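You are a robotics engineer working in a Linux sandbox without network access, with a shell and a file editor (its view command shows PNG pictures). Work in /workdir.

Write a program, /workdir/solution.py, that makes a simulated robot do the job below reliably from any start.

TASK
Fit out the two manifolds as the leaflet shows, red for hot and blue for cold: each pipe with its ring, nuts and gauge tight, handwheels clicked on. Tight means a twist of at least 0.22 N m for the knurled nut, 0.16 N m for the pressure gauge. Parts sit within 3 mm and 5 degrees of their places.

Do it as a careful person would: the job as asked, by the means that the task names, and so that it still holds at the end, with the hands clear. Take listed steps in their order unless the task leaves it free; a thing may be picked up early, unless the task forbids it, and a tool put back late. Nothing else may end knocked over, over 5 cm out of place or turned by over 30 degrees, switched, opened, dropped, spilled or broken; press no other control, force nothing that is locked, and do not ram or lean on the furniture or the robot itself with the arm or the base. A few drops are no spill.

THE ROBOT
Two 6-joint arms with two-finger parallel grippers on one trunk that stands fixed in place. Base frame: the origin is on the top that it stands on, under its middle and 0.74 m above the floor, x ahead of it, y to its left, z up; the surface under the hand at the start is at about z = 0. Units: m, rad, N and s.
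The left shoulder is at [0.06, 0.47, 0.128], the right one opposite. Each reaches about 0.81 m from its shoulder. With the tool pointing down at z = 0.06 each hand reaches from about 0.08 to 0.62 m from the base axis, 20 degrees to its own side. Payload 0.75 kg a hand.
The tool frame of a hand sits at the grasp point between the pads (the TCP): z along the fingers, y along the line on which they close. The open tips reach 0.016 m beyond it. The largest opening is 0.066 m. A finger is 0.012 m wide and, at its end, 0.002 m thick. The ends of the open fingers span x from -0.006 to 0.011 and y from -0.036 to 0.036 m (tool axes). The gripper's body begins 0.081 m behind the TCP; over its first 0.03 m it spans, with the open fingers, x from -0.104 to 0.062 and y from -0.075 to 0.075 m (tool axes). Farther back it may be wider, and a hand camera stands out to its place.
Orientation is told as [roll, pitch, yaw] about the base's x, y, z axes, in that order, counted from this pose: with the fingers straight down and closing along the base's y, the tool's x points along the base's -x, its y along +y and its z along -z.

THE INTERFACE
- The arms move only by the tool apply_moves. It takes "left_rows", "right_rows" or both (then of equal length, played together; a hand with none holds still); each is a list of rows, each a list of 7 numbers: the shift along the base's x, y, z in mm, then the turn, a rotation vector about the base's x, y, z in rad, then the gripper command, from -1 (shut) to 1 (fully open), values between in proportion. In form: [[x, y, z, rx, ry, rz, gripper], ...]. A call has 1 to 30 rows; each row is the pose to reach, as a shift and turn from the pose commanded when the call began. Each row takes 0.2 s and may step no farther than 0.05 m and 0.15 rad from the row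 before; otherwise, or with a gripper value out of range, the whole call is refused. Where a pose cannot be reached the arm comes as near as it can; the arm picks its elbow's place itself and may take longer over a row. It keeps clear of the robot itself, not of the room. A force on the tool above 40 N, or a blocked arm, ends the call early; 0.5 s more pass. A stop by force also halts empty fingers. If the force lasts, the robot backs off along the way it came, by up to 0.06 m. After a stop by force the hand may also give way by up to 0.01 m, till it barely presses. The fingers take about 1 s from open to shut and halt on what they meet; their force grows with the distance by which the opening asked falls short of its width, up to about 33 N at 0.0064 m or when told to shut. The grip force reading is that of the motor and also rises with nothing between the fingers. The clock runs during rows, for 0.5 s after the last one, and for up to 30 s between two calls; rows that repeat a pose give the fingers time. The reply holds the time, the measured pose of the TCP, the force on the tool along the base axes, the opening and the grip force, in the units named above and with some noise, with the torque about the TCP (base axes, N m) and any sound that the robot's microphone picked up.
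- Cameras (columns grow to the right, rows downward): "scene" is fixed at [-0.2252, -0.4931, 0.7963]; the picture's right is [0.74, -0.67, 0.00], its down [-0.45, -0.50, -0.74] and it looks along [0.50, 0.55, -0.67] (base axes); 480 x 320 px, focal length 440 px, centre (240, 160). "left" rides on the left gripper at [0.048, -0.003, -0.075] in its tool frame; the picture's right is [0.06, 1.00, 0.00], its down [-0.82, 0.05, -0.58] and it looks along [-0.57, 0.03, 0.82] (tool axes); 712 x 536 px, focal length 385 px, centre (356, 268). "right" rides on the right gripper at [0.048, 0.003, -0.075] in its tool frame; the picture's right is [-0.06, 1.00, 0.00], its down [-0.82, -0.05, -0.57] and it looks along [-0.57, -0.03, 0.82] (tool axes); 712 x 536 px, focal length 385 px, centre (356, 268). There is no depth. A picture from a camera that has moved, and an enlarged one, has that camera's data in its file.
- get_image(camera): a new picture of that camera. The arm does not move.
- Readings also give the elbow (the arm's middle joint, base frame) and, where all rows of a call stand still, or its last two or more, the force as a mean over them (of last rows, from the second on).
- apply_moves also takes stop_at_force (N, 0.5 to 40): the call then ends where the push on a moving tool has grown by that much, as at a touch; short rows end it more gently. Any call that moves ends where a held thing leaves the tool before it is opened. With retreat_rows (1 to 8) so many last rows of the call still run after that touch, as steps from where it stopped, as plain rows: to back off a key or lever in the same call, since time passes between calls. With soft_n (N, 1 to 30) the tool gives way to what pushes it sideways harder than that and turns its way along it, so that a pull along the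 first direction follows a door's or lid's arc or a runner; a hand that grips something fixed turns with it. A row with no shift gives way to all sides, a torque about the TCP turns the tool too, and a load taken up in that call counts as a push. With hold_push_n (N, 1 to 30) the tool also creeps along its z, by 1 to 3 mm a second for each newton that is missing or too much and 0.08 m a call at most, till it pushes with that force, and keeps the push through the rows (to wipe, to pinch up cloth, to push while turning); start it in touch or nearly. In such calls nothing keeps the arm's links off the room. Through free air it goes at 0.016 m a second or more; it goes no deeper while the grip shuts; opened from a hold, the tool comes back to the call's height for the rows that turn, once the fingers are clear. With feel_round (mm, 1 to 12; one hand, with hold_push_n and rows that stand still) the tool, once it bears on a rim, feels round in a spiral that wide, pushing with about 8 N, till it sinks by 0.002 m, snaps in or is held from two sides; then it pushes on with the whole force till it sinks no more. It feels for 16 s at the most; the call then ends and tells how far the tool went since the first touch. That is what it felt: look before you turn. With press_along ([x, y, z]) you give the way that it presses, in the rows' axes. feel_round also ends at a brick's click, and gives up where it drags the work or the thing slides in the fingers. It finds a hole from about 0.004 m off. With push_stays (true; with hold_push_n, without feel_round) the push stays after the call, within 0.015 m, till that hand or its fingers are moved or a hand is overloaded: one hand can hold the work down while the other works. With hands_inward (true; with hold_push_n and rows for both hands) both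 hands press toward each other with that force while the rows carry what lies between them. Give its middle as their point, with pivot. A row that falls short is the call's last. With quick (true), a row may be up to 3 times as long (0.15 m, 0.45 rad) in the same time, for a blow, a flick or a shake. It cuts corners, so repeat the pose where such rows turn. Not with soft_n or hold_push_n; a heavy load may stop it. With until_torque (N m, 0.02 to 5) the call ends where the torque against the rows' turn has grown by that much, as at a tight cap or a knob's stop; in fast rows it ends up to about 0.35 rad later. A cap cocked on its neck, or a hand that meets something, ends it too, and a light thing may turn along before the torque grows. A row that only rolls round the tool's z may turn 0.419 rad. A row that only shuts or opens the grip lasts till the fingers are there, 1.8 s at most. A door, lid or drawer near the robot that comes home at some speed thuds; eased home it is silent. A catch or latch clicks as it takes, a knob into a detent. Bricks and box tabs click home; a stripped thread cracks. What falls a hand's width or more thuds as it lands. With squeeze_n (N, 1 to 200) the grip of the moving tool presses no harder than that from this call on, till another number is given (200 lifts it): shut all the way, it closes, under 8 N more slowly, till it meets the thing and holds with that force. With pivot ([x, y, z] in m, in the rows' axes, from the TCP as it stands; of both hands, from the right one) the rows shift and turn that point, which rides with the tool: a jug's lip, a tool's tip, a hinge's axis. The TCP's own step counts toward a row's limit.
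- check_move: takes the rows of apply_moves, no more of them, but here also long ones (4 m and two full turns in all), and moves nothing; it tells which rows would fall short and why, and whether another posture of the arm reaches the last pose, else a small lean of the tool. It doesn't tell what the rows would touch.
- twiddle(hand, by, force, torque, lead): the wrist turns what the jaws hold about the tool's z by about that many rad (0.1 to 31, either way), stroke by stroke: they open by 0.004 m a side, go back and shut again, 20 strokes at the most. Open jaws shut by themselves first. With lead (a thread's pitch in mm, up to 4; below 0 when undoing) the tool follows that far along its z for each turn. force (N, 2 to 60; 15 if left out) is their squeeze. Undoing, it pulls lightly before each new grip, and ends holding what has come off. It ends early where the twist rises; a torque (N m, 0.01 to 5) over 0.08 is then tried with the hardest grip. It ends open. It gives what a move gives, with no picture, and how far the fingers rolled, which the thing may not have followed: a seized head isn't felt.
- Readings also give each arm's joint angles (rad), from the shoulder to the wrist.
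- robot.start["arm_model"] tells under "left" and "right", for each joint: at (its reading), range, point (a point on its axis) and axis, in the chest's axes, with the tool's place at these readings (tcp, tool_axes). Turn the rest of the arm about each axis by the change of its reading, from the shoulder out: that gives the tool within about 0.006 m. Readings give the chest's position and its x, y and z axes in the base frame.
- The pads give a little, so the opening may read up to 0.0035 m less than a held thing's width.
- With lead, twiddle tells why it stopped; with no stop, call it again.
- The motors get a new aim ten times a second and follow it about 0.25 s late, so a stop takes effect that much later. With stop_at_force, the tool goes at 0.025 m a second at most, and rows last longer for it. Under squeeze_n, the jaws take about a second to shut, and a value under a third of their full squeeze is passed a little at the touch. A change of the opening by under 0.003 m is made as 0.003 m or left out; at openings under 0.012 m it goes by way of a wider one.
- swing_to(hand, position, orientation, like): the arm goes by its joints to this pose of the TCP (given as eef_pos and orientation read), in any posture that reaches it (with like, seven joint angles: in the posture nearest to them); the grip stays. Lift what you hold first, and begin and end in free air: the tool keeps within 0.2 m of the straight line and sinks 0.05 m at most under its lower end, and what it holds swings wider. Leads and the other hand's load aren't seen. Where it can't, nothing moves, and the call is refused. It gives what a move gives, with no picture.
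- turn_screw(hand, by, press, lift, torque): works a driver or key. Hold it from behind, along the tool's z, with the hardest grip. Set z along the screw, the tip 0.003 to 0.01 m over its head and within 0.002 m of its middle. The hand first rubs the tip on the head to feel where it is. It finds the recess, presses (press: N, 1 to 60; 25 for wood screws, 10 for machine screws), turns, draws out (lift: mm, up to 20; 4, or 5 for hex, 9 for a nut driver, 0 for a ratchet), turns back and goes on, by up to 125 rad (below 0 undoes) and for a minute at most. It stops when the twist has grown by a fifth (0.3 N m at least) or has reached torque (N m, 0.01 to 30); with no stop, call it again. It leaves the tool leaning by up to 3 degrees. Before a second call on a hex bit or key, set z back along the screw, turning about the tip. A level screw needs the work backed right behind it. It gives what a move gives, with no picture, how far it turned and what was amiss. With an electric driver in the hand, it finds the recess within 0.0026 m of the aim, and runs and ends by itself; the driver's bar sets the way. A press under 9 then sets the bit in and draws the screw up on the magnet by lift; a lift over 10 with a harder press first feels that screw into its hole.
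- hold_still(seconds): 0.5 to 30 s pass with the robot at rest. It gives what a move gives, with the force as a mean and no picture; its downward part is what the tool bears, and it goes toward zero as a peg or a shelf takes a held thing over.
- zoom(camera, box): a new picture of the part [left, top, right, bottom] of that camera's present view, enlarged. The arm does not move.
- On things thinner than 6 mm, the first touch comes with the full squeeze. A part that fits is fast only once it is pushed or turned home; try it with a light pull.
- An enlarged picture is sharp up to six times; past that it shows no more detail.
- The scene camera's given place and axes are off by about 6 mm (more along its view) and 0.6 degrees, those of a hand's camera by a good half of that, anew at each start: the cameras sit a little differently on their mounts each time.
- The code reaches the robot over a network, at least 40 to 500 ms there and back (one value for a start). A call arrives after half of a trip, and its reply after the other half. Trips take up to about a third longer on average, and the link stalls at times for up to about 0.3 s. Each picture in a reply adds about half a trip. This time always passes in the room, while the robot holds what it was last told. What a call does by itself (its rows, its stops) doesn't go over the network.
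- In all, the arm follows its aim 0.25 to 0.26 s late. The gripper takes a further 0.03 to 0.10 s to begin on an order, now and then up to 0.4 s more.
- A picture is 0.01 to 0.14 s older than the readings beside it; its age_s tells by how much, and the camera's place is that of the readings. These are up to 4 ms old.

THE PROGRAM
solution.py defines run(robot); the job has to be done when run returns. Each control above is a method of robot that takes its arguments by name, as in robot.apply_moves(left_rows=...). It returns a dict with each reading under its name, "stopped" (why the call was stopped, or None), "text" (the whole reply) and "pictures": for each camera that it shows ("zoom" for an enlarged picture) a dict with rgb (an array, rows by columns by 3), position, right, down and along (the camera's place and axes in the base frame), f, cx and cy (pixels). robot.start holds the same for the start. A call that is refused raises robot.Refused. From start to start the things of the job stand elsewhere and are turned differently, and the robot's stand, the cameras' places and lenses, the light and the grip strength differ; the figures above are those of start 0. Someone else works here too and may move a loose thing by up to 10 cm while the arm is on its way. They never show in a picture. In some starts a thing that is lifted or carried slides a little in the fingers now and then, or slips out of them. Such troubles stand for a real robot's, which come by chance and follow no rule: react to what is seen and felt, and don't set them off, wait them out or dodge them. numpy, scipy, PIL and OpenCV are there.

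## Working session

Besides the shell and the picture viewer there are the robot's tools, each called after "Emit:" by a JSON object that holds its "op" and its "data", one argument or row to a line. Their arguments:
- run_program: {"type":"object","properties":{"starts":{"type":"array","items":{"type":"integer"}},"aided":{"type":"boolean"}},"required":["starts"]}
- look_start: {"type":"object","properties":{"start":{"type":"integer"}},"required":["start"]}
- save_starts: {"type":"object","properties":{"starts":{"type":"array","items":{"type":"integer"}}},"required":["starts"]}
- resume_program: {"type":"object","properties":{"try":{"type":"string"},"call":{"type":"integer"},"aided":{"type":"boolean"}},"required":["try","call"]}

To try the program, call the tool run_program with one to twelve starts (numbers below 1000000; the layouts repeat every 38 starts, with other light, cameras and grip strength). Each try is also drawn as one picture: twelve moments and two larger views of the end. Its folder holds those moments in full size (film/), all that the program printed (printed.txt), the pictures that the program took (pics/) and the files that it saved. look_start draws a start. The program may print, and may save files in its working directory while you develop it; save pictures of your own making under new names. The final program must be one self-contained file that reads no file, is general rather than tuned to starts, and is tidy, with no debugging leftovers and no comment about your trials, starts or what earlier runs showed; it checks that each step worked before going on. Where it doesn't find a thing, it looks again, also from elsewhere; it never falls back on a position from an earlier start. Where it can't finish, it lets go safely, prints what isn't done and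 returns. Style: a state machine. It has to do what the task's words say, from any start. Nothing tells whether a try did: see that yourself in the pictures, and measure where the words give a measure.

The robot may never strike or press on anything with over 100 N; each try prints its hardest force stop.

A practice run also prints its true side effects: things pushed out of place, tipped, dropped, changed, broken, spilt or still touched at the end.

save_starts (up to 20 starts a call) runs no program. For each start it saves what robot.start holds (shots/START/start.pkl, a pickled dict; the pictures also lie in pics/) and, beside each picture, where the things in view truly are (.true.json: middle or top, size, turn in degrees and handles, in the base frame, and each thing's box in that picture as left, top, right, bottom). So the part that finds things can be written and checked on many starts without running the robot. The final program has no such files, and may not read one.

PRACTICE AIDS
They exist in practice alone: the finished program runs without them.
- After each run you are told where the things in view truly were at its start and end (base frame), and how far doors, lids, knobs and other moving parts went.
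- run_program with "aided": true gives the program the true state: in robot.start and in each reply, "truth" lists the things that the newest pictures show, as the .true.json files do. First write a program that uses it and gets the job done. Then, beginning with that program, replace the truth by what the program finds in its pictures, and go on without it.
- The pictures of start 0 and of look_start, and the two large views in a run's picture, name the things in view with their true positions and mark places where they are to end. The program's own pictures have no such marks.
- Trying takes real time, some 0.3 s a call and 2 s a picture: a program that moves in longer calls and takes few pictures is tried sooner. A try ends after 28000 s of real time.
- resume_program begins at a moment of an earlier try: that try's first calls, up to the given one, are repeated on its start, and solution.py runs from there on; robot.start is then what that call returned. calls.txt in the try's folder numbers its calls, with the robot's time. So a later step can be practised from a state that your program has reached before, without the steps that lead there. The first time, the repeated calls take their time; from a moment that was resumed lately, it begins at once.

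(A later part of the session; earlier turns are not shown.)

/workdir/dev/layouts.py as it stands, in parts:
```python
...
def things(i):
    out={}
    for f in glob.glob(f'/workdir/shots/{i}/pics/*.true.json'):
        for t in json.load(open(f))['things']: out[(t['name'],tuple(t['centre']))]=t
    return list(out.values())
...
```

```bash
cd /workdir; cat src/10_geometry.py src/20_vision.py
```

```text
"""Fits out the two manifolds: pipes, rings, nuts, handwheels and last the gauge.

The hand cameras find the manifold plate, which also serves to calibrate the arms, and then the loose parts.
A state machine brings each part to its seat and checks it there. Lengths are in m, angles in rad, forces in N.
"""
import itertools

import cv2
import numpy as np
from scipy.spatial.transform import Rotation

MM = 0.001
X, Y, Z = np.eye(3)
DOWN = np.diag([-1.0, 1.0, -1.0])


# ---------------------------------------------------------------- geometry

def norm(v):
    return np.linalg.norm(v, axis=-1)


def unit(v):
    return v / (norm(v)[..., None] + 1e-12)


def wrap(angle):
    return (angle + np.pi) % (2 * np.pi) - np.pi


def about_z(angle):
    c, s = np.cos(angle), np.sin(angle)
    return np.array([[c, -s, 0], [s, c, 0], [0, 0, 1]])


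def about_y(angle):
    c, s = np.cos(angle), np.sin(angle)
    return np.array([[c, 0, s], [0, 1, 0], [-s, 0, c]])


def turn(vector):
    return Rotation.from_rotvec(vector).as_matrix()


def rotvec(matrix):
    return Rotation.from_matrix(matrix).as_rotvec()


def pose(axes=np.eye(3), at=(0, 0, 0)):
    T = np.eye(4)
    T[:3, :3], T[:3, 3] = axes, at
    return T


def inverse(T):
    return pose(T[:3, :3].T, -T[:3, :3].T @ T[:3, 3])


def carry(T, points):
    return np.asarray(points) @ T[:3, :3].T + T[:3, 3]


def shifted(T, by):
    return pose(T[:3, :3], T[:3, 3] + by)


def nudge(step):
    """The pose that a shift and a rotation vector, six numbers in all, stand for."""
    return pose(turn(step[3:]), step[:3])


def gap(A, B):
    """The nudge that leads from pose A to pose B, in A's axes."""
    T = inverse(A) @ B
    return np.r_[T[:3, 3], rotvec(T[:3, :3])]


def lever(T):
    """Turns a nudge of a frame that lies at T into the same motion, told as a nudge of the outer frame."""
    R = T[:3, :3]
    return np.block([[R, np.cross(T[:3, 3], R.T).T], [np.zeros((3, 3)), R]])


def lean(axis):
    return np.arccos(np.clip(axis[2], -1, 1))


def align(a, b):
    """The smallest rotation that takes direction a to direction b."""
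    axis = np.cross(a, b) + 1e-9 * np.cross(a, (0.3, 0.5, 0.8))
    return turn(unit(axis * 1e6) * np.arccos(np.clip(a @ b, -1, 1)))


def grid(*ranges):
    return np.stack(np.meshgrid(*ranges, indexing='ij'), -1).reshape(-1, len(ranges))


# ---------------------------------------------------------------- shapes and pictures

BLUE, RED, GOLD, LIGHT, DARK, COOL, ANY = range(7)


def hues(rgb):
    """How much there is of each of the colours BLUE to COOL, nearly whatever the light's strength."""
    r, g, b = np.moveaxis(rgb, -1, 0)
    total = r + g + b + 25
    light = 0.3 * np.log(total)
    return np.stack([(b - r) / total, (r - g) / total, 1.5 * (g - b) / total, light, -light, 1.5 * (b - r) / total])


def hidden(points, eye, rods, slack=0.4 * MM):
    """Which of the points the solid rods (end, end, radius) hide from the eye."""
    covered = np.zeros(len(points), bool)
    rays = eye - points
    for a, b, radius in rods:
        length = norm(b - a)
        axis = (b - a) / length
        height, climb = (points - a) @ axis, rays @ axis + 1e-12
        off, drift = points - a - height[:, None] * axis, rays - climb[:, None] * axis
        enter, leave = (slack - height) / climb, (length - slack - height) / climb
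        first, last = np.maximum(np.minimum(enter, leave), 0), np.minimum(np.maximum(enter, leave), 1)
        nearest = np.clip(-(off * drift).sum(1) / ((drift * drift).sum(1) + 1e-12), first, last)
        covered |= (first < last) & (norm(off + nearest[:, None] * drift) < radius - slack)
    return covered


class Shape:
    """A thing's edges, as rows: place, tangent, the way to the side with less of a colour, and that colour."""

    def __init__(self):
        self.fixed, self.cones, self.rods = np.zeros((0, 10)), [], []

    @staticmethod
    def rows(places, tangents, outward, colour):
        return np.c_[places, np.broadcast_to(tangents, places.shape), np.broadcast_to(outward, places.shape),
                     np.full(len(places), colour)]

    def line(self, a, b, outward, colour, count):
        places = np.linspace(a, b, 2 * count + 1)[1::2]
        self.fixed = np.r_[self.fixed, self.rows(places, unit(np.subtract(b, a)), outward, colour)]

    def circle(self, centre, axis, radius, colour, count, outward=(1, 0)):
        """The outward direction is given as its parts along the radius and along the axis."""
        angles = (np.arange(count) + 0.5) * 2 * np.pi / count
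        radial = np.c_[np.cos(angles), np.sin(angles), 0 * angles] @ align(Z, axis).T
        self.fixed = np.r_[self.fixed, self.rows(centre + radius * radial, np.cross(axis, radial),
                                                 outward[0] * radial + outward[1] * axis, colour)]

    def panel(self, x0, x1, y0, y1, z, colour, spacing):
        corners = np.array([(x0, y0, z), (x1, y0, z), (x1, y1, z), (x0, y1, z)])
        for a, b in zip(corners, np.roll(corners, -1, 0)):
            self.line(a, b, np.cross(unit(b - a), Z), colour, int(norm(b - a) / spacing))

    def flanks(self, a, b, radius, colour, count):
        self.cones.append((np.array(a, float), np.array(b, float), radius, colour, count))

    def rod(self, a, b, radius):
        self.rods.append((np.array(a, float), np.array(b, float), radius))

    def edges(self, eye, rods=()):
        """The edge points that show from the eye."""
        found = [self.fixed]
        for a, b, radius, colour, count in self.cones:
            axis = unit(b - a)
            toward = eye - a - axis * ((eye - a) @ axis)
            near = min(radius / (norm(toward) + 1e-9), 1)
            for side in (1, -1):
                out = near * unit(toward) + side * np.sqrt(1 - near * near) * np.cross(axis, unit(toward))
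                found.append(self.rows(np.linspace(a, b, 2 * count + 1)[1::2] + radius * out, axis, out, colour))
        found = np.vstack(found)
        return found[~hidden(found[:, :3], eye, self.rods + list(rods))]


def moved_rods(T, rods):
    return [(carry(T, a), carry(T, b), radius) for a, b, radius in rods]


class Fit:
    """A shape's pose in the camera, what the picture tells of it, and the share of its edges that were found."""

    def __init__(self, T, certainty, found, expected):
        self.T, self.certainty, self.found, self.share = T, certainty, found, found / max(expected, 1)


class View:
    """One picture. 'free' marks the pixels that the fingers leave open."""

    def __init__(self, picture, balance=1.0):
        self.rgb = (picture['rgb'] * balance).astype(np.float32)
        self.f, self.centre = picture['f'], np.array([picture['cx'], picture['cy']]) - 0.5
        axes = np.array([picture['right'], picture['down'], picture['along']]).T
        self.given = pose(Rotation.from_matrix(axes).as_matrix(), picture['position'])
        self.free = np.ones(self.rgb.shape[:2], np.uint8)

    def pixel(self, points):
        return points[..., :2] / np.maximum(points[..., 2:], 1e-3) * self.f + self.centre

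    def ray(self, pixels):
        return np.concatenate([(pixels - self.centre) / self.f, np.ones(np.shape(pixels)[:-1] + (1,))], -1)

    @staticmethod
    def sample(image, pixels):
        """The image's values at the nearest pixels; zero outside it."""
        u, v = np.moveaxis(np.round(np.clip(pixels, -9, 9999)).astype(int), -1, 0)
        height, width = image.shape[:2]
        inside = (u > 2) & (u < width - 3) & (v > 2) & (v < height - 3)
        values = image[v.clip(0, height - 1), u.clip(0, width - 1)]
        return values * (inside if image.ndim == 2 else inside[..., None])

    def sees(self, pixels):
        return self.sample(self.free, pixels) > 0

    def project(self, T, edges):
        """Camera points, pixels and outward normals in the picture of edges whose frame lies at T."""
        points = carry(T, edges[:, :3])
        pixels = self.pixel(points)
        along, out = (self.pixel(points + 1e-4 * edges[:, k:k + 3] @ T[:3, :3].T) - pixels for k in (3, 6))
        normals = unit(np.c_[along[:, 1], -along[:, 0]])
        return points, pixels, normals * np.where((normals * out).sum(1) < 0, -1, 1)[:, None]

    def probe(self, pixels, normals, colours, reach):
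        """For each pixel, the offset along its normal of the best edge of its colour, and that edge's strength."""
        steps = np.arange(-np.ceil(reach) - 3, reach + 3.01, 0.5)
        places = pixels[:, None] + steps[:, None] * normals[:, None]
        aside = np.c_[-normals[:, 1], normals[:, 0]][:, None]
        strips = sum(cv2.remap(self.rgb, (places + k * aside).astype(np.float32), None, cv2.INTER_LINEAR,
                               borderMode=cv2.BORDER_REPLICATE) for k in (-1.2, 0, 1.2)) / 3
        levels = hues(strips)
        drops = levels[..., 3:-7] - levels[..., 7:-3]
        drops = np.concatenate([drops, np.sqrt((drops[:4] ** 2).sum(0))[None]])
        rows = np.arange(len(pixels))
        drop = drops[colours.astype(int), rows]
        peaks = np.zeros_like(drop)
        peaks[:, 1:-1] = drop[:, 1:-1] * ((drop[:, 1:-1] >= drop[:, :-2]) & (drop[:, 1:-1] > drop[:, 2:]))
        best = np.argmax(np.minimum(peaks, 0.1 + 0.3 * peaks) * np.exp(-(steps[5:-5] / reach) ** 2), 1)
        window = strips[rows[:, None], best[:, None] + np.arange(11)]
        before = window[:, :3].mean(1, keepdims=True)
        change = window[:, 8:].mean(1, keepdims=True) - before
        passed = ((window[:, 3:8] - before) * change).sum(-1) / ((change ** 2).sum(-1) + 1e-6)
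        return steps[best + 5] + 1.25 - 0.5 * passed.clip(-0.1, 1.1).sum(1), peaks[rows, best]

    def fit(self, shape, T, spread, reaches=(8, 6, 4, 3, 2, 2), rods=(), start=None):
        """Fits a shape that is thought to lie at T in the camera. The columns of 'spread' are its likely nudges."""
        z = np.zeros(spread.shape[1]) if start is None else start
        for reach in reaches:
            now = T @ nudge(spread @ z)
            edges = shape.edges(inverse(now)[:3, 3], rods)
            points, pixels, normals = self.project(now, edges)
            seen = self.sees(pixels) & (points[:, 2] > 0.02)
            if seen.sum() < 6:
                return Fit(T, np.zeros((6, 6)), 0, 0)
            edges, points, normals = edges[seen], points[seen], normals[seen]
            offsets, strengths = self.probe(pixels[seen], normals, edges[:, 9], reach)
            weights = np.clip(strengths / 0.06 - 0.4, 0, 1) / (1 + (offsets / (0.3 * reach)) ** 2)
            slopes = np.c_[normals, -(normals * points[:, :2]).sum(1) / points[:, 2]] * self.f / points[:, 2:]
            slopes = slopes @ now[:3, :3]
            J = np.c_[slopes, np.cross(edges[:, :3], slopes)]
            certainty = J.T @ (J * weights[:, None])
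            z = z + np.linalg.solve(spread.T @ certainty @ spread + np.eye(len(z)),
                                    1.2 * (spread.T @ (J.T @ (weights * offsets)) - z))
        return Fit(T @ nudge(spread @ z), certainty, ((abs(offsets) < 1.2) & (strengths > 0.035)).sum(), len(edges))

    def paint(self, colour):
        """A map of the pixels that clearly have that colour."""
        levels = hues(cv2.blur(self.rgb, (3, 3)))
        if colour == GOLD:
            return ((levels[GOLD] > 0.27) & (levels[RED] < 0.16)).astype(np.float32) * self.free
        return (levels[colour] > (0.1 if colour == BLUE else 0.27)).astype(np.float32) * self.free
```

```bash
cd /workdir; cat src/30_fixture.py src/35_parts.py src/50_survey.py
```

```text
# ---------------------------------------------------------------- the plate with its manifolds, in its own frame

PLATE_HALF, PLATE_TOP = (0.095, 0.16), 0.012
TUBE_X, TUBE_Z, TUBE_RADIUS = {BLUE: -0.046, RED: 0.046}, 0.0424, 0.0157
TUBE_END, BANDS = {BLUE: -0.135, RED: -0.07}, {BLUE: (0.066, -0.076), RED: (0.066, -0.058)}
LABELS = {BLUE: (-0.091, -0.075, -0.027, 0.023), RED: (0.0383, 0.0543, -0.142, -0.092)}
PORT_Y, PORT_TOP = (0.03, -0.035), 0.0789
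STEM_Y, STEM_TOP = 0.1, 0.0934
NIPPLE_Y, NIPPLE_TOP = -0.115, 0.0784


def manifold_shape():
    shape = Shape()
    shape.panel(-PLATE_HALF[0], PLATE_HALF[0], -PLATE_HALF[1], PLATE_HALF[1], PLATE_TOP, COOL, 8 * MM)
    for colour, x in TUBE_X.items():
        def on_tube(y, z=TUBE_Z):
            return np.array([x, y, z])

        shape.panel(*LABELS[colour], PLATE_TOP, colour, 4 * MM)
        shape.rod(on_tube(TUBE_END[colour] - 0.012), on_tube(0.125), TUBE_RADIUS)
        shape.rod(on_tube(0.123), on_tube(0.136), 0.021)
        shape.rod(on_tube(0.13), on_tube(0.16), 0.0107)
        shape.flanks(on_tube(0.138), on_tube(0.156), 0.0107, RED, 4)
        stops = (0.127, *BANDS[colour], TUBE_END[colour] - 0.009)
        for high, low in zip(stops, stops[1:]):
            if high - low > 0.03:
                shape.flanks(on_tube(high - 0.009), on_tube(low + 0.009), TUBE_RADIUS, GOLD, int((high - low) / 0.006))
        for y, side in itertools.product(BANDS[colour], (1, -1)):
            shape.circle(on_tube(y + side * 0.00725), Y, 0.0159, colour, 24, (0, side))
        for y in PORT_Y:
            shape.circle(on_tube(y, PORT_TOP), Z, 0.0083, DARK, 24)
            shape.rod(on_tube(y), on_tube(y, PORT_TOP), 0.012)
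        shape.circle(on_tube(STEM_Y, STEM_TOP), Z, 0.0034, ANY, 12)
        shape.rod(on_tube(STEM_Y), on_tube(STEM_Y, 0.074), 0.016)
        shape.rod(on_tube(STEM_Y), on_tube(STEM_Y, STEM_TOP), 0.0045)
    nipple = np.array([TUBE_X[BLUE], NIPPLE_Y, NIPPLE_TOP])
    shape.circle(nipple, Z, 0.0053, ANY, 16)
    shape.rod(nipple - 0.03 * Z, nipple - 0.008 * Z, 0.011)
    shape.rod(nipple - 0.03 * Z, nipple, 0.0055)
    return shape


def manifold_patches():
    """Places on the plate that have a telling colour."""
    patches = {GOLD: np.vstack([grid([x], np.linspace(TUBE_END[colour], 0.125, 9), [TUBE_Z])
                                for colour, x in TUBE_X.items()])}
    for colour, x in TUBE_X.items():
        x0, x1, y0, y1 = LABELS[colour]
        patches[colour] = np.r_[grid([x - 0.006, x + 0.006], BANDS[colour], [TUBE_Z + 0.008]),
                                grid([(x0 + x1) / 2], [y0 + 0.01, y1 - 0.01], [PLATE_TOP])]
    return patches


MANIFOLDS, PATCHES = manifold_shape(), manifold_patches()


class ColourMatch:
    """Rates poses of the plate by how near its coloured patches come to pixels of their colours."""

    def __init__(self, view):
        self.view = view
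        self.distances = {colour: cv2.distanceTransform(1 - view.paint(colour).astype(np.uint8), cv2.DIST_L2, 3)
                          for colour in PATCHES}

    def rate(self, axes, origins, blur):
        total = 0
        for colour, places in PATCHES.items():
            pixels = self.view.pixel(np.einsum('nij,pj->npi', axes, places) + origins[:, None])
            near = 1 / (1 + (self.view.sample(self.distances[colour], pixels) / blur) ** 2)
            total = total + np.where(self.view.sees(pixels), near, 0.3).mean(1) / len(PATCHES)
        return total

    def anywhere(self, table, count=3):
        """The best few poses on the table, whose frame lies at 'table' in the camera."""
        places = grid(np.arange(0.1, 0.7, 0.012), np.arange(-0.7, 0.7, 0.012), [0])
        yaws = np.arange(0, 2 * np.pi, np.pi / 24)
        rates = np.array([self.rate((table[:3, :3] @ about_z(yaw))[None], carry(table, places), 14) for yaw in yaws])
        return [table @ pose(about_z(yaws[k]), places[rates[k].argmax()]) for k in np.argsort(-rates.max(1))[:count]]

    def refine(self, T, spread):
        """Homes in on the best mix of the spread's nudges by drawing ever narrower samples."""
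        random = np.random.default_rng(0)
        mean, cover = np.zeros(6), np.eye(6) * 2
        for blur in np.geomspace(20, 2, 14):
            z = random.multivariate_normal(mean, cover, 600)
            steps = z @ spread.T
            rates = self.rate(T[:3, :3] @ turn(steps[:, 3:]), carry(T, steps[:, :3]), blur) - 0.002 * norm(z) ** 2
            best = z[np.argsort(-rates)[:50]]
            mean, cover = best.mean(0), 0.3 * cover + 0.9 * np.cov(best.T)
        return mean


# ---------------------------------------------------------------- the loose parts, about their middles, z up

def pipe_shape(colour):
    shape = Shape()
    shape.flanks(-0.038 * Z, 0.038 * Z, 0.008, colour, 24)
    shape.rod(-0.04 * Z, 0.04 * Z, 0.0076)
    for end in (1, -1):
        shape.circle(0.04 * end * Z, Z, 0.0058, DARK, 24)
        shape.circle(0.039 * end * Z, Z, 0.008, ANY, 24)
    return shape


def ring_shape():
    shape = Shape()
    shape.rod(-0.0045 * Z, 0.0045 * Z, 0.011)
    for end in (1, -1):
        shape.circle(0.0045 * end * Z, Z, 0.0112, ANY, 36)
        shape.circle(0.0045 * end * Z, Z, 0.0092, ANY, 24)
    return shape


def nut_shape():
    shape = Shape()
    shape.rod(-0.0125 * Z, 0.0125 * Z, 0.0145)
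    shape.circle(0.0125 * Z, Z, 0.01475, ANY, 40)
    shape.circle(0.0125 * Z, Z, 0.0086, ANY, 32)
    return shape


def wheel_shape(colour):
    shape = Shape()
    shape.rod(-0.0095 * Z, 0.0085 * Z, 0.02)
    shape.circle(0.0095 * Z, Z, 0.00715, COOL if colour == RED else RED, 32)
    return shape


# ---------------------------------------------------------------- calibration

class Calibration:
    """Finds the plate's pose and both arms' errors from every sight of the plate so far."""
    UNEXPLAINED = np.diag([0.5 * MM] * 3 + [0.002] * 3) ** 2

    def __init__(self, arms):
        self.arms, self.sights, self.place = arms, [], None
        self.spread = np.r_[0.2, 0.2, 1, np.tile(Arm.ERROR_SPREAD, len(arms))]
        self.cover = np.diag(self.spread ** 2)

    @property
    def plate(self):
        return pose(about_z(self.place[2]), (*self.place[:2], 0))

    def predict(self, arm, q):
        """The tool's pose in the plate's frame, and how each of the unknowns nudges it."""
        tool, effects = arm.modelled(q)
        tool = inverse(self.plate) @ tool
        J = np.zeros((6, len(self.spread)))
        J[:, :3] = -lever(inverse(tool))[:, [0, 1, 5]] @ about_z(-self.place[2])
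        first = 3 + 13 * self.arms.index(arm)
        J[:, first:first + 13] = effects
        return tool, J

    def solve(self):
        for _ in range(3):
            values = np.r_[0, 0, 0, np.concatenate([arm.errors for arm in self.arms])]
            H, pull = np.diag(self.spread ** -2.0), -values / self.spread ** 2
            for arm, q, seen, certainty in self.sights:
                tool, J = self.predict(arm, q)
                miss = gap(tool, seen)
                weighed = J.T @ certainty / (1 + miss @ certainty @ miss / 40)
                H, pull = H + weighed @ J, pull + weighed @ miss
            self.cover = np.linalg.inv(H)
            step = self.cover @ pull
            self.place = self.place + step[:3]
            for k, arm in enumerate(self.arms):
                arm.errors = arm.errors + step[3 + 13 * k:16 + 13 * k]

    def doubt(self, arm, q):
        """The covariance of the tool's nudge against the plate."""
        J = self.predict(arm, q)[1]
        return J @ self.cover @ J.T + self.UNEXPLAINED

    def search(self, view):
        """Looks for the plate all over a picture."""
        match = ColourMatch(view)
        eye = eye_of(view)
        fits = []
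        for T in match.anywhere(inverse(eye)):
            spread = np.diag([0.015, 0.015, 0.015, 0.08, 0.08, 0.08])
            fits.append(view.fit(MANIFOLDS, T, spread, (8, 8, 6, 6, 4, 4, 3, 2, 2), start=match.refine(T, spread)))
        return max(fits, key=lambda fit: fit.found * fit.share)

    def track(self, view, rods):
        """Looks for the plate where it should be."""
        tool = self.predict(view.arm, view.q)[0]
        T = inverse(tool @ view.arm.camera.mount)
        spread = 2 * lever(tool) @ np.linalg.cholesky(self.doubt(view.arm, view.q))
        fit = view.fit(MANIFOLDS, T, spread, (10, 8, 6, 4, 3, 2, 2), rods)
        if 0 < fit.share < 0.6:
            start = ColourMatch(view).refine(T, spread)
            other = view.fit(MANIFOLDS, T, spread, (8, 8, 6, 6, 4, 4, 3, 2, 2), rods, start)
            fit = max(fit, other, key=lambda f: f.found * f.share)
        return fit

    def sight(self, view, rods=()):
        """Learns from the plate in a picture; 'rods' are what may hide it. Tells whether it was seen."""
        arm = view.arm
        fit = self.search(view) if self.place is None else self.track(view, rods)
        known = any(sight[0] is arm for sight in self.sights)
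        if fit.share < 0.5 or fit.found < (50 if known else 150):
            return False
        loose = np.diag([0.01] * 3 + [0.05] * 3)
        fit = view.fit(MANIFOLDS, fit.T, loose, (2, 2, 1.5), rods)
        seen = inverse(arm.camera.mount @ fit.T)
        if self.place is None:
            plate = eye_of(view) @ fit.T
            self.place = np.r_[plate[:2, 3], np.arctan2(plate[1, 0], plate[0, 0])]
        to_tool = lever(inverse(seen))
        cover = to_tool @ np.linalg.inv(fit.certainty / 3 + np.linalg.inv(4 * loose ** 2)) @ to_tool.T
        certainty = np.linalg.inv(cover + self.UNEXPLAINED)
        self.sights.append((arm, view.q, seen, certainty))
        self.solve()
        arm.slack = self.UNEXPLAINED @ certainty @ gap(self.predict(arm, view.q)[0], seen)
        arm.slack_at = view.q
        return True
```

```bash
cd /workdir; cat src/40_arm.py
```

```text
# ---------------------------------------------------------------- arms

FINGER_TIP = np.array([[9, 0, 15.56], [-1.48, -0.09, 15.54]]) * MM
FINGER_INNER = np.array([[-1.48, -0.09, 15.54], [-23.12, 6.01, -43.45]]) * MM
FINGER_OUTER = np.array([[7.84, 1.64, 17.37], [15.97, 18.78, -22.67]]) * MM
FULL_OPENING = 0.066


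class HandCamera:
    """Knows where the camera sits on its gripper; the fingers' edges in a picture tell that."""

    def __init__(self, side, picture, tool, opening):
        view, sign = View(picture), 1 if side == 'left' else -1
        self.given = pose(tool[:3, :3].T @ view.given[:3, :3], (0.048, -0.00285 * sign, -0.0754))
        self.given_shift = view.given[:3, 3] - (tool @ self.given)[:3, 3]
        self.balance = np.ones(3)
        right, along = unit(np.array([0.06 * sign, 0.998, 0])), unit(np.array([-0.574, 0.0345 * sign, 0.818]))
        axes = Rotation.from_matrix(np.array([right, np.cross(along, right), along]).T).as_matrix()
        self.mount = self.measure_mount(view, inverse(pose(axes, self.given[:3, 3])), opening)

    @staticmethod
    def measure_mount(view, tool, opening):
        fingers = Shape()
        for side in (1, -1):
            for edge, outward, count, ends in ((FINGER_TIP, Y * side, 8, (0.15, 0.85)),
                                               (FINGER_INNER, Y * side, 30, (0.03, 1)), (FINGER_OUTER, -X, 30, (0.04, 1))):
                a, b = (edge + Y * opening / 2) * (1, side, 1)
                fingers.line(a + ends[0] * (b - a), a + ends[1] * (b - a), outward, LIGHT, count)
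        points, _, normals = view.project(tool, fingers.fixed)
        light = cv2.GaussianBlur(np.log(view.rgb.sum(2) + 25), (0, 0), 1.5)
        slopes = np.dstack([cv2.Sobel(light, -1, 1, 0), cv2.Sobel(light, -1, 0, 1)]) / 8
        shifts = grid(*[np.arange(-7, 7.1, 0.7) * MM] * 3)
        pixels = view.pixel(points + (shifts @ tool[:3, :3].T)[:, None])
        best = shifts[np.clip(-(view.sample(slopes, pixels) * normals).sum(-1), -0.05, 0.1).sum(1).argmax()]
        spread = lever(inverse(tool)) @ np.diag([5 * MM] * 3 + [0.01] * 3)
        start = np.linalg.solve(spread, np.r_[best, 0, 0, 0])
        return inverse(view.fit(fingers, tool, spread, (5, 4, 3, 2, 2, 2, 2), start=start).T)

    def read_tool(self, view):
        """The tool's pose as the motors read it when the picture was taken."""
        return shifted(view.given, -self.given_shift) @ inverse(self.given)

    def mask_fingers(self, view, opening):
        shoulder = FINGER_OUTER[0] + 0.7 * (FINGER_OUTER[1] - FINGER_OUTER[0])
        root = FINGER_INNER[0] + 1.3 * (FINGER_INNER[1] - FINGER_INNER[0])
        outline = np.array([root, *FINGER_TIP[::-1], FINGER_OUTER[0], shoulder, shoulder + 0.2 * Y, root + 0.2 * Y])
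        for side in (1, -1):
            pixels = view.pixel(carry(inverse(self.mount), (outline + Y * opening / 2) * (1, side, 1)))
            cv2.fillPoly(view.free, [np.round(pixels).astype(np.int32)], 0)
        view.free = cv2.erode(view.free, np.ones((9, 9), np.uint8))


class Arm:
    """One arm. Poses are true ones; joint angles are as read, mirrored so that both arms have the same formulas.

    'errors' holds what the readings miss: six joint offsets, the sag of four joints and the shoulder's shift.
    'aim' is the commanded joint angles; friction leaves each joint behind its aim by a lag that is learnt.
    """
    ERROR_SPREAD = np.array([0.025, 0.03, 0.03, 0.06, 0.06, 0.06, 0.05, 0.08, 0.15, 0.15, 0.003, 0.003, 0.003])
    LOW, HIGH = np.array([-2.9, -1.7, 0.25, -1.3, -1.7, -2.95]), np.array([2.9, 1.12, 3.0, 1.3, 2.12, 2.95])
    LAGS = np.array([[-2.5, 2, -1, -2.5, -4, -3.5], [2.5, 0, 12, 2.7, 3.5, 3]]) / 1000
    LAG_PER_REACH = 0.086

    def __init__(self, robot, side):
        self.robot, self.side = robot, side
        model, chest = robot.start['arm_model'][side], np.array(robot.start['chest position'])
        points, at = np.array(model['point']) + chest, model['at']
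        self.shoulder, upper = points[1], points[3] - points[1]
        self.lengths = norm(upper), norm(points[5] - points[3]), norm(model['tcp'] + chest - points[5])
        self.crook = np.arctan2(upper @ about_z(at[0] * np.sign(model['axis'][0][2]))[:, 0], upper[2]) - at[1]
        self.errors, self.slack, self.slack_at = np.zeros(13), np.zeros(6), np.zeros(6)
        self.lags, self.doubt = self.LAGS.copy(), np.tile(np.diag([0, 2.0, 2.0]) ** 2, (6, 1, 1))
        self.grip = 1.0
        self.take(robot.start)
        self.lose_aim()
        self.camera = HandCamera(side, robot.start['pictures'][side], self.forward(self.q), self.opening)

    # -- kinematics

    def chain(self, q):
        """Each joint's place and axis, and the tool's pose."""
        heading = about_z(q[0])
        forearm = heading @ about_y(q[1] + q[2])
        rolled = forearm @ about_z(q[3])
        axes = rolled @ about_y(q[4]) @ about_z(q[5])
        elbow = self.shoulder + self.lengths[0] * (heading @ about_y(q[1] + self.crook))[:, 2]
        wrist = elbow + self.lengths[1] * forearm[:, 2]
        return (np.array([self.shoulder, self.shoulder, elbow, wrist, wrist, wrist]),
                np.array([Z, heading[:, 1], heading[:, 1], forearm[:, 2], rolled[:, 1], axes[:, 2]]),
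                pose(axes, wrist + self.lengths[2] * axes[:, 2]))

    def forward(self, q):
        return self.chain(q)[2]

    def backward(self, T):
        upper, fore, hand = self.lengths
        wrist = T[:3, 3] - hand * T[:3, 2] - self.shoulder
        bend = np.arccos(np.clip((wrist @ wrist - upper ** 2 - fore ** 2) / (2 * upper * fore), -1, 1))
        rise = np.arctan2(norm(wrist[:2]), wrist[2]) - np.arctan2(fore * np.sin(bend), upper + fore * np.cos(bend))
        heading = np.arctan2(wrist[1], wrist[0])
        W = (about_z(heading) @ about_y(rise + bend)).T @ T[:3, :3]
        flip = 1 if W[0, 2] >= 0 else -1
        return np.array([heading, rise - self.crook, bend + self.crook, np.arctan2(flip * W[1, 2], flip * W[0, 2]),
                         flip * np.arccos(np.clip(W[2, 2], -1, 1)), np.arctan2(flip * W[2, 1], -flip * W[2, 0])])

    def modelled(self, q):
        """The tool's pose by the error model, and how each of the errors nudges it."""
        places, axes, tool = self.chain(q)
        masses = places[3] + np.outer([0.3, 0.4, 1, 1], carry(tool, (-0.01, 0, -0.1)) - places[3])
        torques = (np.cross(masses - places[1:5], -Z) * axes[1:5]).sum(1) - (0.35, 0.25, 0, 0)
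        places, axes, tool = self.chain(q + self.errors[:6] + np.r_[0, self.errors[6:10] * torques, 0])
        turns = np.c_[np.cross(axes, tool[:3, 3] - places) @ tool[:3, :3], axes @ tool[:3, :3]]
        effects = np.r_[turns, turns[1:5] * torques[:, None], np.c_[tool[:3, :3], np.zeros((3, 3))]]
        return shifted(tool, self.errors[10:]), effects.T

    def tool(self, q=None):
        """The tool's true pose: the model's, with what the last sight of the plate nearby left unexplained."""
        q = self.q if q is None else q
        return self.modelled(q)[0] @ nudge(self.slack * np.exp(-(norm(q - self.slack_at) / 0.7) ** 2))

    def joints(self, T):
        q = wanted = self.backward(T)
        for _ in range(4):
            q = q + wrap(wanted - self.backward(self.tool(q)))
        return q

    def reaches(self, T, margin=0.0):
        q = self.backward(T) - self.errors[:6]
        return bool(np.all((q > self.LOW + margin) & (q < self.HIGH - margin))) and q[2] > self.crook + 0.3 + margin

    # -- motion

    def take(self, reply):
        axes = Rotation.from_euler('xyz', reply[self.side + '_orientation']).as_matrix() @ DOWN
        self.q = self.backward(pose(axes, reply[self.side + '_eef_pos']))
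        self.opening = reply[self.side + '_grip_width']
        return reply

    def band(self, q):
        """How far each joint trails its aim when it rises and when it falls."""
        reach = norm((self.chain(q)[0][3] - self.shoulder)[:2])
        return self.lags + np.outer([0, 1], [0, self.LAG_PER_REACH * reach, 0, 0, 0, 0])

    def lose_aim(self):
        self.aim = self.q - self.band(self.q).mean(0)
        self.doubt[:, 0, 0] += np.array([8, 20, 15, 8, 8, 8]) ** 2

    def learn(self, goal, travel):
        """A Kalman filter for each joint's unknown aim and its two lags, in mrad."""
        for joint in np.flatnonzero(abs(travel) > 0.015):
            seen = np.array([1, travel[joint] > 0, travel[joint] < 0], float)
            surprise = self.q[joint] - goal[joint]
            doubt = self.doubt[joint] + np.diag([0.2 + max((surprise * 1000) ** 2 - 6.0 ** 2, 0), 0.2, 0.2])
            gain = doubt @ seen / (seen @ doubt @ seen + 2.0 ** 2)
            change = gain * surprise
            self.aim[joint] += change[0]
            self.lags[:, joint] += change[1:]
            self.doubt[joint] = doubt - np.outer(gain, seen @ doubt)

    def send(self, aims, **options):
        """Commands joint aims, a row each, with more rows put in where a step would be too long."""
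        poses = [self.forward(self.aim)]
        for a, b in zip([self.aim] + aims, aims):
            step = gap(poses[-1], self.forward(b))
            widest = 0.4 if np.array_equal(a[:5], b[:5]) else 0.14
            count = int(max(norm(step[:3]) / 0.046, norm(step[3:]) / widest, abs(b - a).max() / 0.4)) + 1
            poses += [self.forward(q) for q in np.linspace(a, b, count + 1)[1:]]
        for first in range(0, len(poses) - 1, 30):
            origin = poses[first]
            rows = [[*((T[:3, 3] - origin[:3, 3]) / MM).tolist(), *rotvec(T[:3, :3] @ origin[:3, :3].T).tolist(), self.grip]
                    for T in poses[first + 1:first + 31]]
            reply = self.take(self.robot.apply_moves(**{self.side + '_rows': rows}, **options))
            if reply['stopped']:
                break
        self.aim = aims[-1].copy()
        if 'commanded pose is now the measured one' in reply['text']:
            self.aim = self.q.copy()
        elif reply['stopped'] or 'hold_push_n' in options:
            self.lose_aim()
        return reply

    def follow(self, path, rest=False, **options):
        """Moves through joint angles, aiming beyond them by the lags. With 'rest' it then takes the strain off."""
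        q, aim, travel, aims = self.q, self.aim, np.zeros(6), []
        for goal in path:
            rising, falling = self.band(goal)
            step = np.where(abs(goal - q) > 0.0008, goal - q, 0)
            aim = np.where(step > 0, goal - rising, np.where(step < 0, goal - falling, aim))
            q, travel = q + step, np.where(step * travel < 0, step, travel + step)
            aims.append(aim)
        if rest:
            aims += [aim, aim, aim + (q - self.band(q).mean(0) - aim) * (0, 0.6, 0.5, 0, 0, 0)]
        reply = self.send(aims, **options)
        if not reply['stopped'] and not options:
            self.learn(q, travel)
        return reply

    def straight(self, T, pace=0.03, since=None):
        """The joint path along a straight line to T, at 'pace' a row and slower at its end."""
        q = self.q if since is None else since
        start, end = self.tool(q), self.joints(T)
        count = int(max(norm(T[:3, 3] - start[:3, 3]) / pace, abs(end - q).max() / 0.13)) + 1
        shares = np.r_[np.arange(1, count), count - 0.25, count] / count
        swing = rotvec(T[:3, :3] @ start[:3, :3].T)
        return [self.joints(pose(turn(swing * share) @ start[:3, :3], start[:3, 3] + share * (T[:3, 3] - start[:3, 3])))
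                for share in shares]

    def glide(self, T, pace=0.03, **options):
        return self.follow(self.straight(T, pace), **options)

    def settle(self, T, point=np.zeros(3), within=0.6 * MM):
        """Brings a point that rides with the tool to where it is with the tool at T, by a few small moves."""
        for _ in range(4):
            miss = carry(self.tool(), point) - carry(T, point)
            if norm(miss * (1, 1, 0.3)) < within:
                break
            self.glide(T)

    def set_opening(self, opening, **options):
        self.grip = float(np.clip(2 * opening / FULL_OPENING - 1, -1, 1))
        return self.send([self.aim], **options)

    def look(self):
        view = View(self.robot.get_image(camera=self.side)['pictures'][self.side], self.camera.balance)
        self.camera.mask_fingers(view, self.opening)
        self.q = self.backward(self.camera.read_tool(view))
        view.arm, view.q = self, self.q
        return view


def eye_of(view):
    """The true pose of the camera that took a picture."""
    return view.arm.tool(view.q) @ view.arm.camera.mount
```

```bash
cd /workdir; cat dev/lib.py dev/exp.py dev/pics.py dev/calls.py dev/layouts.py solution.py
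```

```text
import glob,pickle,sys,os,json,time
for _f in sorted(glob.glob('/workdir/src/[0-8]*.py')): exec(compile(open(_f).read(),_f,'exec'),globals())
np.set_printoptions(precision=2,suppress=True,linewidth=200)
def show(view,items=(),gamma=.7):
    im=(255*(view.rgb.clip(0,255)/255)**gamma).astype(np.uint8);im[view.free==0]//=2
    for shape,T,*rest in items:
        E=shape.edges(inverse(T)[:3,3],rest[0] if rest else ());Q,uv,n=view.project(T,E)
        for u in uv[view.sees(uv)]: cv2.circle(im,tuple(np.round(u*8).astype(int)),6,(0,255,0),-1,cv2.LINE_AA,3)
    return im
def sheet(ims,cols=2,name='a',scale=1):
    h=max(i.shape[0] for i in ims);w=max(i.shape[1] for i in ims)
    ims=[np.pad(i,((0,h-i.shape[0]),(0,w-i.shape[1]),(0,0))) for i in ims];ims+=[ims[0]*0]*(-len(ims)%cols)
    im=np.vstack([np.hstack(ims[i:i+cols]) for i in range(0,len(ims),cols)])
    if scale!=1: im=cv2.resize(im,None,fx=scale,fy=scale,interpolation=cv2.INTER_AREA if scale<1 else cv2.INTER_CUBIC)
    cv2.imwrite(f'/workdir/v/{name}.png',im[...,::-1])
MD=np.array([1000]*3+[57.3]*3)
class Logged:
    """Dev wrapper: numbers the calls and streams them to log.pkl."""
    def __init__(s,robot,n=0):
        s.r=robot;s.n=n;s.start=robot.start;s.Refused=robot.Refused;s.f=open('log.pkl','wb');s.last=robot.start;s.truth=robot.start.get('truth');s.put('start',{},robot.start)
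    def put(s,name,kw,rep):
        if isinstance(rep,dict) and rep.get('pictures'):
            rep={**rep,'pictures':{k:{**p,'rgb':cv2.imencode('.png',p['rgb'],[cv2.IMWRITE_PNG_COMPRESSION,1])[1]} for k,p in rep['pictures'].items()}}
        pickle.dump((s.n,name,kw,rep),s.f);s.f.flush()
    def __getattr__(s,name):
        def call(**kw):
            s.n+=1
            try: rep=getattr(s.r,name)(**kw)
            except s.Refused as e: s.put(name,kw,str(e));raise
            s.put(name,kw,rep)
            if 'time' in rep and 'left_eef_pos' in rep: s.last=rep
            if rep.get('truth'): s.truth=rep['truth']
            return rep
        return call
def readlog(path,pics=True):
    f=open(path if path.endswith('.pkl') else glob.glob(f'/workdir/runs/{path}*/log.pkl')[0],'rb')
    while True:
        try: n,name,kw,rep=pickle.load(f)
        except EOFError: return
        if pics and isinstance(rep,dict):
            for p in (rep.get('pictures') or {}).values(): p['rgb']=cv2.imdecode(p['rgb'],1)
        yield n,name,kw,rep
class _P(pickle.Pickler):
    def persistent_id(s,o): return 'robot' if isinstance(o,(Logged,Replay)) else None
def save(obj,robot,tag=''):
    os.makedirs('states',exist_ok=True);_P(open(f'states/{robot.n:04d}.pkl','wb')).dump(obj);print(f'[saved {robot.n} {tag}]')
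def load(run,n,robot):
    class U(pickle.Unpickler):
        def persistent_load(s,i): return robot
    return U(open(glob.glob(f'/workdir/runs/{run}*/states/{n:04d}.pkl')[0],'rb')).load()
class Replay:
    class Refused(Exception): pass
    def __init__(s,run,n=0):
        s.it=readlog(run);s.n,_,_,s.start=next(s.it);s.last=s.start
        while s.n<n: s.n,_,_,s.last=next(s.it)
    def __getattr__(s,name):
        def call(**kw):
            s.n,nm,k,rep=next(s.it);assert nm==name,(s.n,nm,name)
            if isinstance(rep,str): raise s.Refused(rep)
            if rep.get('truth'): s.truth=rep['truth']
            return rep
        return call
def down(p,yaw=0,tilt=0,toward=0): return pose(turn(-tilt*about_z(toward)@Y)@about_z(yaw)@DOWN,p)
def travel(a,T,h=.2,**kw):
    now=a.tool();path=[];q=a.q
    if now[2,3]<h-.005: path+=a.straight(shifted(now,Z*(h-now[2,3])));q=path[-1]
    over=shifted(T,Z*max(0,h-T[2,3]));e=a.joints(over);n=int(abs((e-q)/[.09,.09,.1,.13,.13,.13]).max())+1
    path+=list(np.linspace(q,e,n+1)[1:])
    if T[2,3]<h: path+=a.straight(T,since=e)
    else: path+=[e]
    return a.follow(path,**kw)
def say(r,keys=('left_wrist_force','left_wrist_torque','left_grip_width','left_gripper_force')):
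    t=r['text'];print('   |',' / '.join(l for l in t.split('\n') if not l.startswith(('left_','right_','chest','time','left joints','right joints','hardest','stops so')))[:600],[r[k] for k in keys],'t',r['time'])
from lib import *
class Exp:
    def __init__(s,robot,arms,cal): s.robot,s.arms,s.cal=robot,arms,cal;s.a=arms[0]
    def tr(s,name,near):
        c=[t for t in s.robot.truth if t['name']==name]
        if not c: return None
        t=min(c,key=lambda t:norm(np.array(t['centre'])-near));return t['centre'],t['foot_top_z'],'yaw',t['yaw'],'tilt',t['tilt']
    def base(s,c,Yr=.315): return carry(s.cal.plate,np.array(c)-(.315,Yr-.225,0))
    def zoom(s,v,p,w):
        u=v.pixel(carry(inverse(eye_of(v)),p));x0=int(np.clip(u[0]-w*4/3,0,712-w*8/3));y0=int(np.clip(u[1]-w,0,536-2*w));s.robot.zoom(camera=s.a.side,box=[x0,y0,x0+int(w*8/3),y0+2*w])
    def pick(s,S,c,yaw,tipz,opening,x=.002,rough=False):
        """tipz: finger tips' height over the part's centre"""
        a=s.a;a.grip=2*opening/.066-1;R=about_z(yaw)@DOWN;off=-R@[x,0,.016]+tipz*Z
        travel(a,pose(R,c+off+.04*Z),.18,rest=True);v=a.look();s.cal.sight(v);E=eye_of(v);W=pose(at=c)
        if not rough:
            f=v.fit(S,inverse(E)@pose(at=c),np.diag([.003,.003,.001,.005,.005,0]),(12,10,8,6,4,3,2,2));W=E@f.T;print('fit',f.share,f.found,gap(pose(at=c),W)*MD);W=pose(at=W[:3,3])
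        G=pose(R,W[:3,3]+off);a.glide(shifted(G,.012*Z),.015);a.glide(G,.005);print('at',gap(G,a.tool())*MD)
        save(s,s.robot,'before grip');say(a.set_opening(0));H=inverse(a.tool())@W
        say(a.glide(shifted(a.tool(),.08*Z),rest=True));v=a.look();s.cal.sight(v);s.zoom(v,(a.tool()@H)[:3,3],120)
        if not rough:
            f=v.fit(S,inverse(a.camera.mount)@H,np.diag([.002,.002,.002,.03,.03,0]));H2=a.camera.mount@f.T;print('inhand',f.share,gap(H,H2)*MD,H2[:3,3]*1000,H2[:3,2]*57.3);H=H2
        s.H=H;s.S=S;save(s,s.robot,'held')
    def over(s,seat,yaw,half,h=.19):
        a=s.a;H=s.H;R=about_z(yaw)@DOWN;R=align(R@H[:3,2],Z)@R;s.tip=carry(H,-half*Z);s.R=R;p=carry(s.cal.plate,seat)
        travel(a,pose(R,p+.008*Z-R@s.tip),h,rest=True);v=a.look();print(s.cal.sight(v,moved_rods(inverse(s.cal.plate)@a.tool()@H,s.S.rods)),a.slack*MD)
        s.seat=carry(s.cal.plate,seat);s.T=pose(R,s.seat+.004*Z-R@s.tip);a.settle(s.T,s.tip);s.where();save(s,s.robot,'over')
    def where(s): print('tip',(carry(s.a.tool(),s.tip)-s.seat)*1000,'q5',round(s.a.q[5],2))
    def roll(s,to,step=.39,**kw):
        a=s.a;n=int(abs(to-a.aim[5])/step)+1
        r=a.send([np.r_[a.aim[:5],x] for x in np.linspace(a.aim[5],to,n+1)[1:]],**kw);say(r);s.where();print('   lag',(a.q-a.aim)*1000);return r
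from lib import *
run=sys.argv[1];want=[int(x) for x in sys.argv[2:] if x.isdigit()];opt=dict(x.split('=') for x in sys.argv[2:] if '=' in x)
ims=[];ns=[]
for n,name,kw,rep in readlog(run):
    if name in ('zoom','get_image') and (not want or n in want) and not isinstance(rep,str):
        im=(255*(list(rep['pictures'].values())[0]['rgb']/255)**.7).astype(np.uint8)[:int(opt.get('h',999))];im=im.copy();cv2.putText(im,str(n),(5,25),0,.8,(255,255,0),2);ims.append(im);ns.append(n)
print(ns);sheet(ims,int(opt.get('c',2)),scale=float(opt.get('s',1)))
from lib import *
run=sys.argv[1];lo,hi=(int(sys.argv[2]),int(sys.argv[3])) if len(sys.argv)>3 else (0,9999);only='stops' in sys.argv
for n,name,kw,r in readlog(run,False):
    if not lo<=n<=hi or name=='start': continue
    if isinstance(r,str): print(n,name,'REFUSED',r[:200]);continue
    side='right' if 'right_rows' in kw or kw.get('hand')=='right' or kw.get('camera')=='right' else 'left'
    if name in('get_image','zoom'):
        if not only: print(n,name)
        continue
    t=' / '.join(l for l in r['text'].split('\n') if not l.startswith(('left_','right_','chest','time','left joints','right joints','hardest','stops so')))
    if only and not t: continue
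    rows=kw.get(side+'_rows');o={k:v for k,v in kw.items() if 'rows' not in k}
    print(n,name[:5],side[0],len(rows) if rows else '',np.round(rows[-1],1) if rows else '',o or '',np.array(r[side+'_eef_pos'])*1000,'F',r[side+'_wrist_force'],'w',r[side+'_grip_width'],'t',r['time'],t[:400])
import json,glob,numpy as np
KIND={'pipe stub':'pipe','copper ring':'ring','knurled nut':'nut','valve handwheel':'wheel','pressure gauge':'gauge'}
def things(i):
    out={}
    for f in glob.glob(f'/workdir/shots/{i}/pics/*.true.json'):
        for t in json.load(open(f))['things']: out[(t['name'],tuple(t['centre']))]=t
    return list(out.values())
if __name__=='__main__':
    import cv2
    im=np.full((1000,1500,3),255,np.uint8);S=1100
    def px(x,y): return int(900-y*S),int(900-x*S)
    rows=[]
    for i in range(38):
        T=things(i);Yr=[t['centre'][1] for t in T if t['name']=='pipe stub'];Yr=Yr[0] if Yr else None
        for t in T:
            k=KIND.get(t['name'])
            if k and k!='pipe' and Yr:
                x,y,z=t['centre'];rows.append((i,k,x,y,y-Yr,np.hypot(x-.06,y-.47),np.hypot(x-.06,y+.47),np.hypot(x,y)))
                cv2.circle(im,px(x,y-Yr+.315),int(t['size'][0]/2*S),dict(ring=(0,100,200),nut=(90,90,90),wheel=(0,0,255),gauge=(0,160,0))[k],1)
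    cv2.rectangle(im,px(.22,-.07),px(.41,.25),(0,0,0));cv2.rectangle(im,px(.23,.29),px(.48,.34),(0,0,0));cv2.rectangle(im,px(.46,-.195),px(.51,-.145),(0,0,0))
    for d in (0,.05,.1,.15): cv2.circle(im,px(.06,.47-d),110,(200,200,0));cv2.circle(im,px(0,-d),44,(200,200,0))
    cv2.imwrite('/workdir/v/a.png',im[120:,200:])
    f=lambda r:f'{r[0]}{r[1]}({r[2]},{r[3]})'
    print('near left',[(f(r),round(r[5],2)) for r in sorted(rows,key=lambda r:r[5])[:22]])
    print('near post',[(f(r),round(r[7],2)) for r in sorted(rows,key=lambda r:r[7])[:8]])
    print('far both',[(f(r),round(r[5],2),round(r[6],2)) for r in sorted(rows,key=lambda r:-min(r[5],r[6]))[:16]])
    print('near right',[(f(r),round(r[6],2)) for r in sorted(rows,key=lambda r:r[6])[:5]])
    print(len(rows),'left-far',sum(r[5]>.56 for r in rows))
import sys;sys.path.insert(0,'/workdir/dev')
from exp import *
def run(robot):
    robot=Logged(robot,22);arms,cal,_=load('010_start0',22,robot);e=Exp(robot,arms,cal);a=e.a;near=(.361,.19,.1)
    a.glide(shifted(a.tool(),.03*Z))
    e.pick(wheel_shape(RED),e.base((.143,.104,.0095)),-1.2,-.004,.062,.003)
    e.over((.046,.1,.094),0,.0095,.16)
    for dz in (-.003,-.007,-.011,-.015,-.02,-.025,-.03,-.035):
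        say(a.glide(shifted(e.T,(dz-.004)*Z),.008));e.where();a.look();print(e.tr('valve handwheel',near))
    a.set_opening(.056);a.glide(shifted(a.tool(),.05*Z),rest=True);a.look();print(e.tr('valve handwheel',near))
    save(e,robot,'wheel on')
    c=e.base((.312,-.114,.019));h=np.arctan2(c[1]-.47,c[0]-.06);a.grip=1
    for tilt,dz in ((.9,.04),(.5,.06)):
        travel(a,down(c+dz*Z-.02*about_z(h)@X,h,tilt,h),.17,rest=True);v=a.look();cal.sight(v);e.zoom(v,c,110)
    save(e,robot,'gauge seen')
```

View /workdir/start0/pics/000_scene.png

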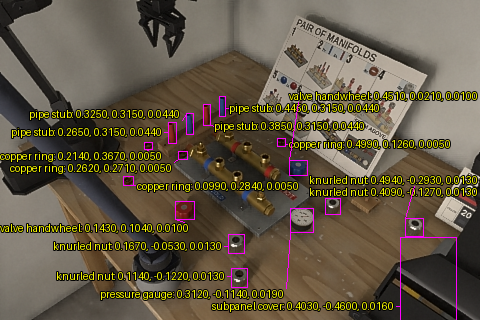

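```bash
cd /workdir; python dev/layouts.py; python - <<'E'
import sys;sys.path.insert(0,'dev')
from layouts import *
for t in things(0): print(t['name'],t['centre'],t['size'],t.get('yaw'),t.get('tilt'))
E
```

```text
near left [('34ring(0.184,0.469)', np.float64(0.12)), ('29ring(0.188,0.475)', np.float64(0.13)), ('11ring(0.136,0.366)', np.float64(0.13)), ('32ring(0.14,0.362)', np.float64(0.13)), ('23ring(0.185,0.533)', np.float64(0.14)), ('25ring(0.191,0.419)', np.float64(0.14)), ('13ring(0.191,0.41)', np.float64(0.14)), ('18ring(0.084,0.319)', np.float64(0.15)), ('24ring(0.189,0.379)', np.float64(0.16)), ('19ring(0.124,0.323)', np.float64(0.16)), ('4ring(0.229,0.458)', np.float64(0.17)), ('27ring(0.138,0.319)', np.float64(0.17)), ('23ring(0.191,0.58)', np.float64(0.17)), ('35ring(0.101,0.302)', np.float64(0.17)), ('28ring(0.232,0.448)', np.float64(0.17)), ('3ring(0.234,0.425)', np.float64(0.18)), ('33ring(0.16,0.319)', np.float64(0.18)), ('31ring(0.19,0.34)', np.float64(0.18)), ('0ring(0.214,0.367)', np.float64(0.19)), ('11ring(0.149,0.307)', np.float64(0.19)), ('14ring(0.125,0.294)', np.float64(0.19)), ('2ring(0.247,0.501)', np.float64(0.19))]
near post [('33nut(0.068,0.055)', np.float64(0.09)), ('20nut(0.08,0.048)', np.float64(0.09)), ('5nut(0.095,-0.035)', np.float64(0.1)), ('36nut(0.051,-0.093)', np.float64(0.11)), ('18nut(0.099,-0.047)', np.float64(0.11)), ('2wheel(0.113,-0.008)', np.float64(0.11)), ('16nut(0.113,0.034)', np.float64(0.12)), ('5wheel(0.065,0.102)', np.float64(0.12))]
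far both [('25wheel(0.584,0.024)', np.float64(0.69), np.float64(0.72)), ('23wheel(0.597,-0.043)', np.float64(0.74), np.float64(0.69)), ('27nut(0.577,-0.072)', np.float64(0.75), np.float64(0.65)), ('5nut(0.577,-0.082)', np.float64(0.76), np.float64(0.65)), ('19nut(0.496,-0.001)', np.float64(0.64), np.float64(0.64)), ('8wheel(0.506,0.025)', np.float64(0.63), np.float64(0.67)), ('26ring(0.48,0.003)', np.float64(0.63), np.float64(0.63)), ('31gauge(0.496,0.019)', np.float64(0.63), np.float64(0.66)), ('1gauge(0.504,-0.028)', np.float64(0.67), np.float64(0.63)), ('14wheel(0.589,-0.144)', np.float64(0.81), np.float64(0.62)), ('11gauge(0.469,0.003)', np.float64(0.62), np.float64(0.63)), ('14wheel(0.488,0.023)', np.float64(0.62), np.float64(0.65)), ('20wheel(0.585,-0.144)', np.float64(0.81), np.float64(0.62)), ('24nut(0.467,0.005)', np.float64(0.62), np.float64(0.63)), ('33nut(0.487,0.028)', np.float64(0.61), np.float64(0.66)), ('3ring(0.486,0.03)', np.float64(0.61), np.float64(0.66))]
near right [('3wheel(0.161,-0.272)', np.float64(0.22)), ('37wheel(0.16,-0.248)', np.float64(0.24)), ('6nut(0.154,-0.236)', np.float64(0.25)), ('22nut(0.069,-0.21)', np.float64(0.26)), ('3nut(0.235,-0.276)', np.float64(0.26))]
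396 left-far 187
pipe stub [0.265, 0.315, 0.044] [0.016, 0.016, 0.08] -90.0 0
copper ring [0.214, 0.367, 0.005] [0.022, 0.022, 0.009] -176.0 0
pipe stub [0.385, 0.315, 0.044] [0.016, 0.016, 0.08] -90.0 0
copper ring [0.262, 0.271, 0.005] [0.022, 0.022, 0.009] -174.0 0
pipe stub [0.445, 0.315, 0.044] [0.016, 0.016, 0.08] -90.0 0
copper ring [0.099, 0.284, 0.005] [0.022, 0.022, 0.009] 104.0 0
pipe stub [0.325, 0.315, 0.044] [0.016, 0.016, 0.08] -90.0 0
copper ring [0.499, 0.126, 0.005] [0.022, 0.022, 0.009] -166.0 0
knurled nut [0.114, -0.122, 0.013] [0.033, 0.033, 0.025] -5.0 0
knurled nut [0.409, -0.127, 0.013] [0.033, 0.033, 0.025] -133.0 0
knurled nut [0.167, -0.053, 0.013] [0.033, 0.033, 0.025] -20.0 0
knurled nut [0.494, -0.293, 0.013] [0.033, 0.033, 0.025] 101.0 0
valve handwheel [0.143, 0.104, 0.01] [0.044, 0.044, 0.019] 97.0 0
valve handwheel [0.451, 0.021, 0.01] [0.044, 0.044, 0.019] -101.0 0
pressure gauge [0.312, -0.114, 0.019] [0.05, 0.05, 0.038] 99.0 0
subpanel cover [0.403, -0.46, 0.016] [0.265, 0.21, 0.031] -180.0 0
```

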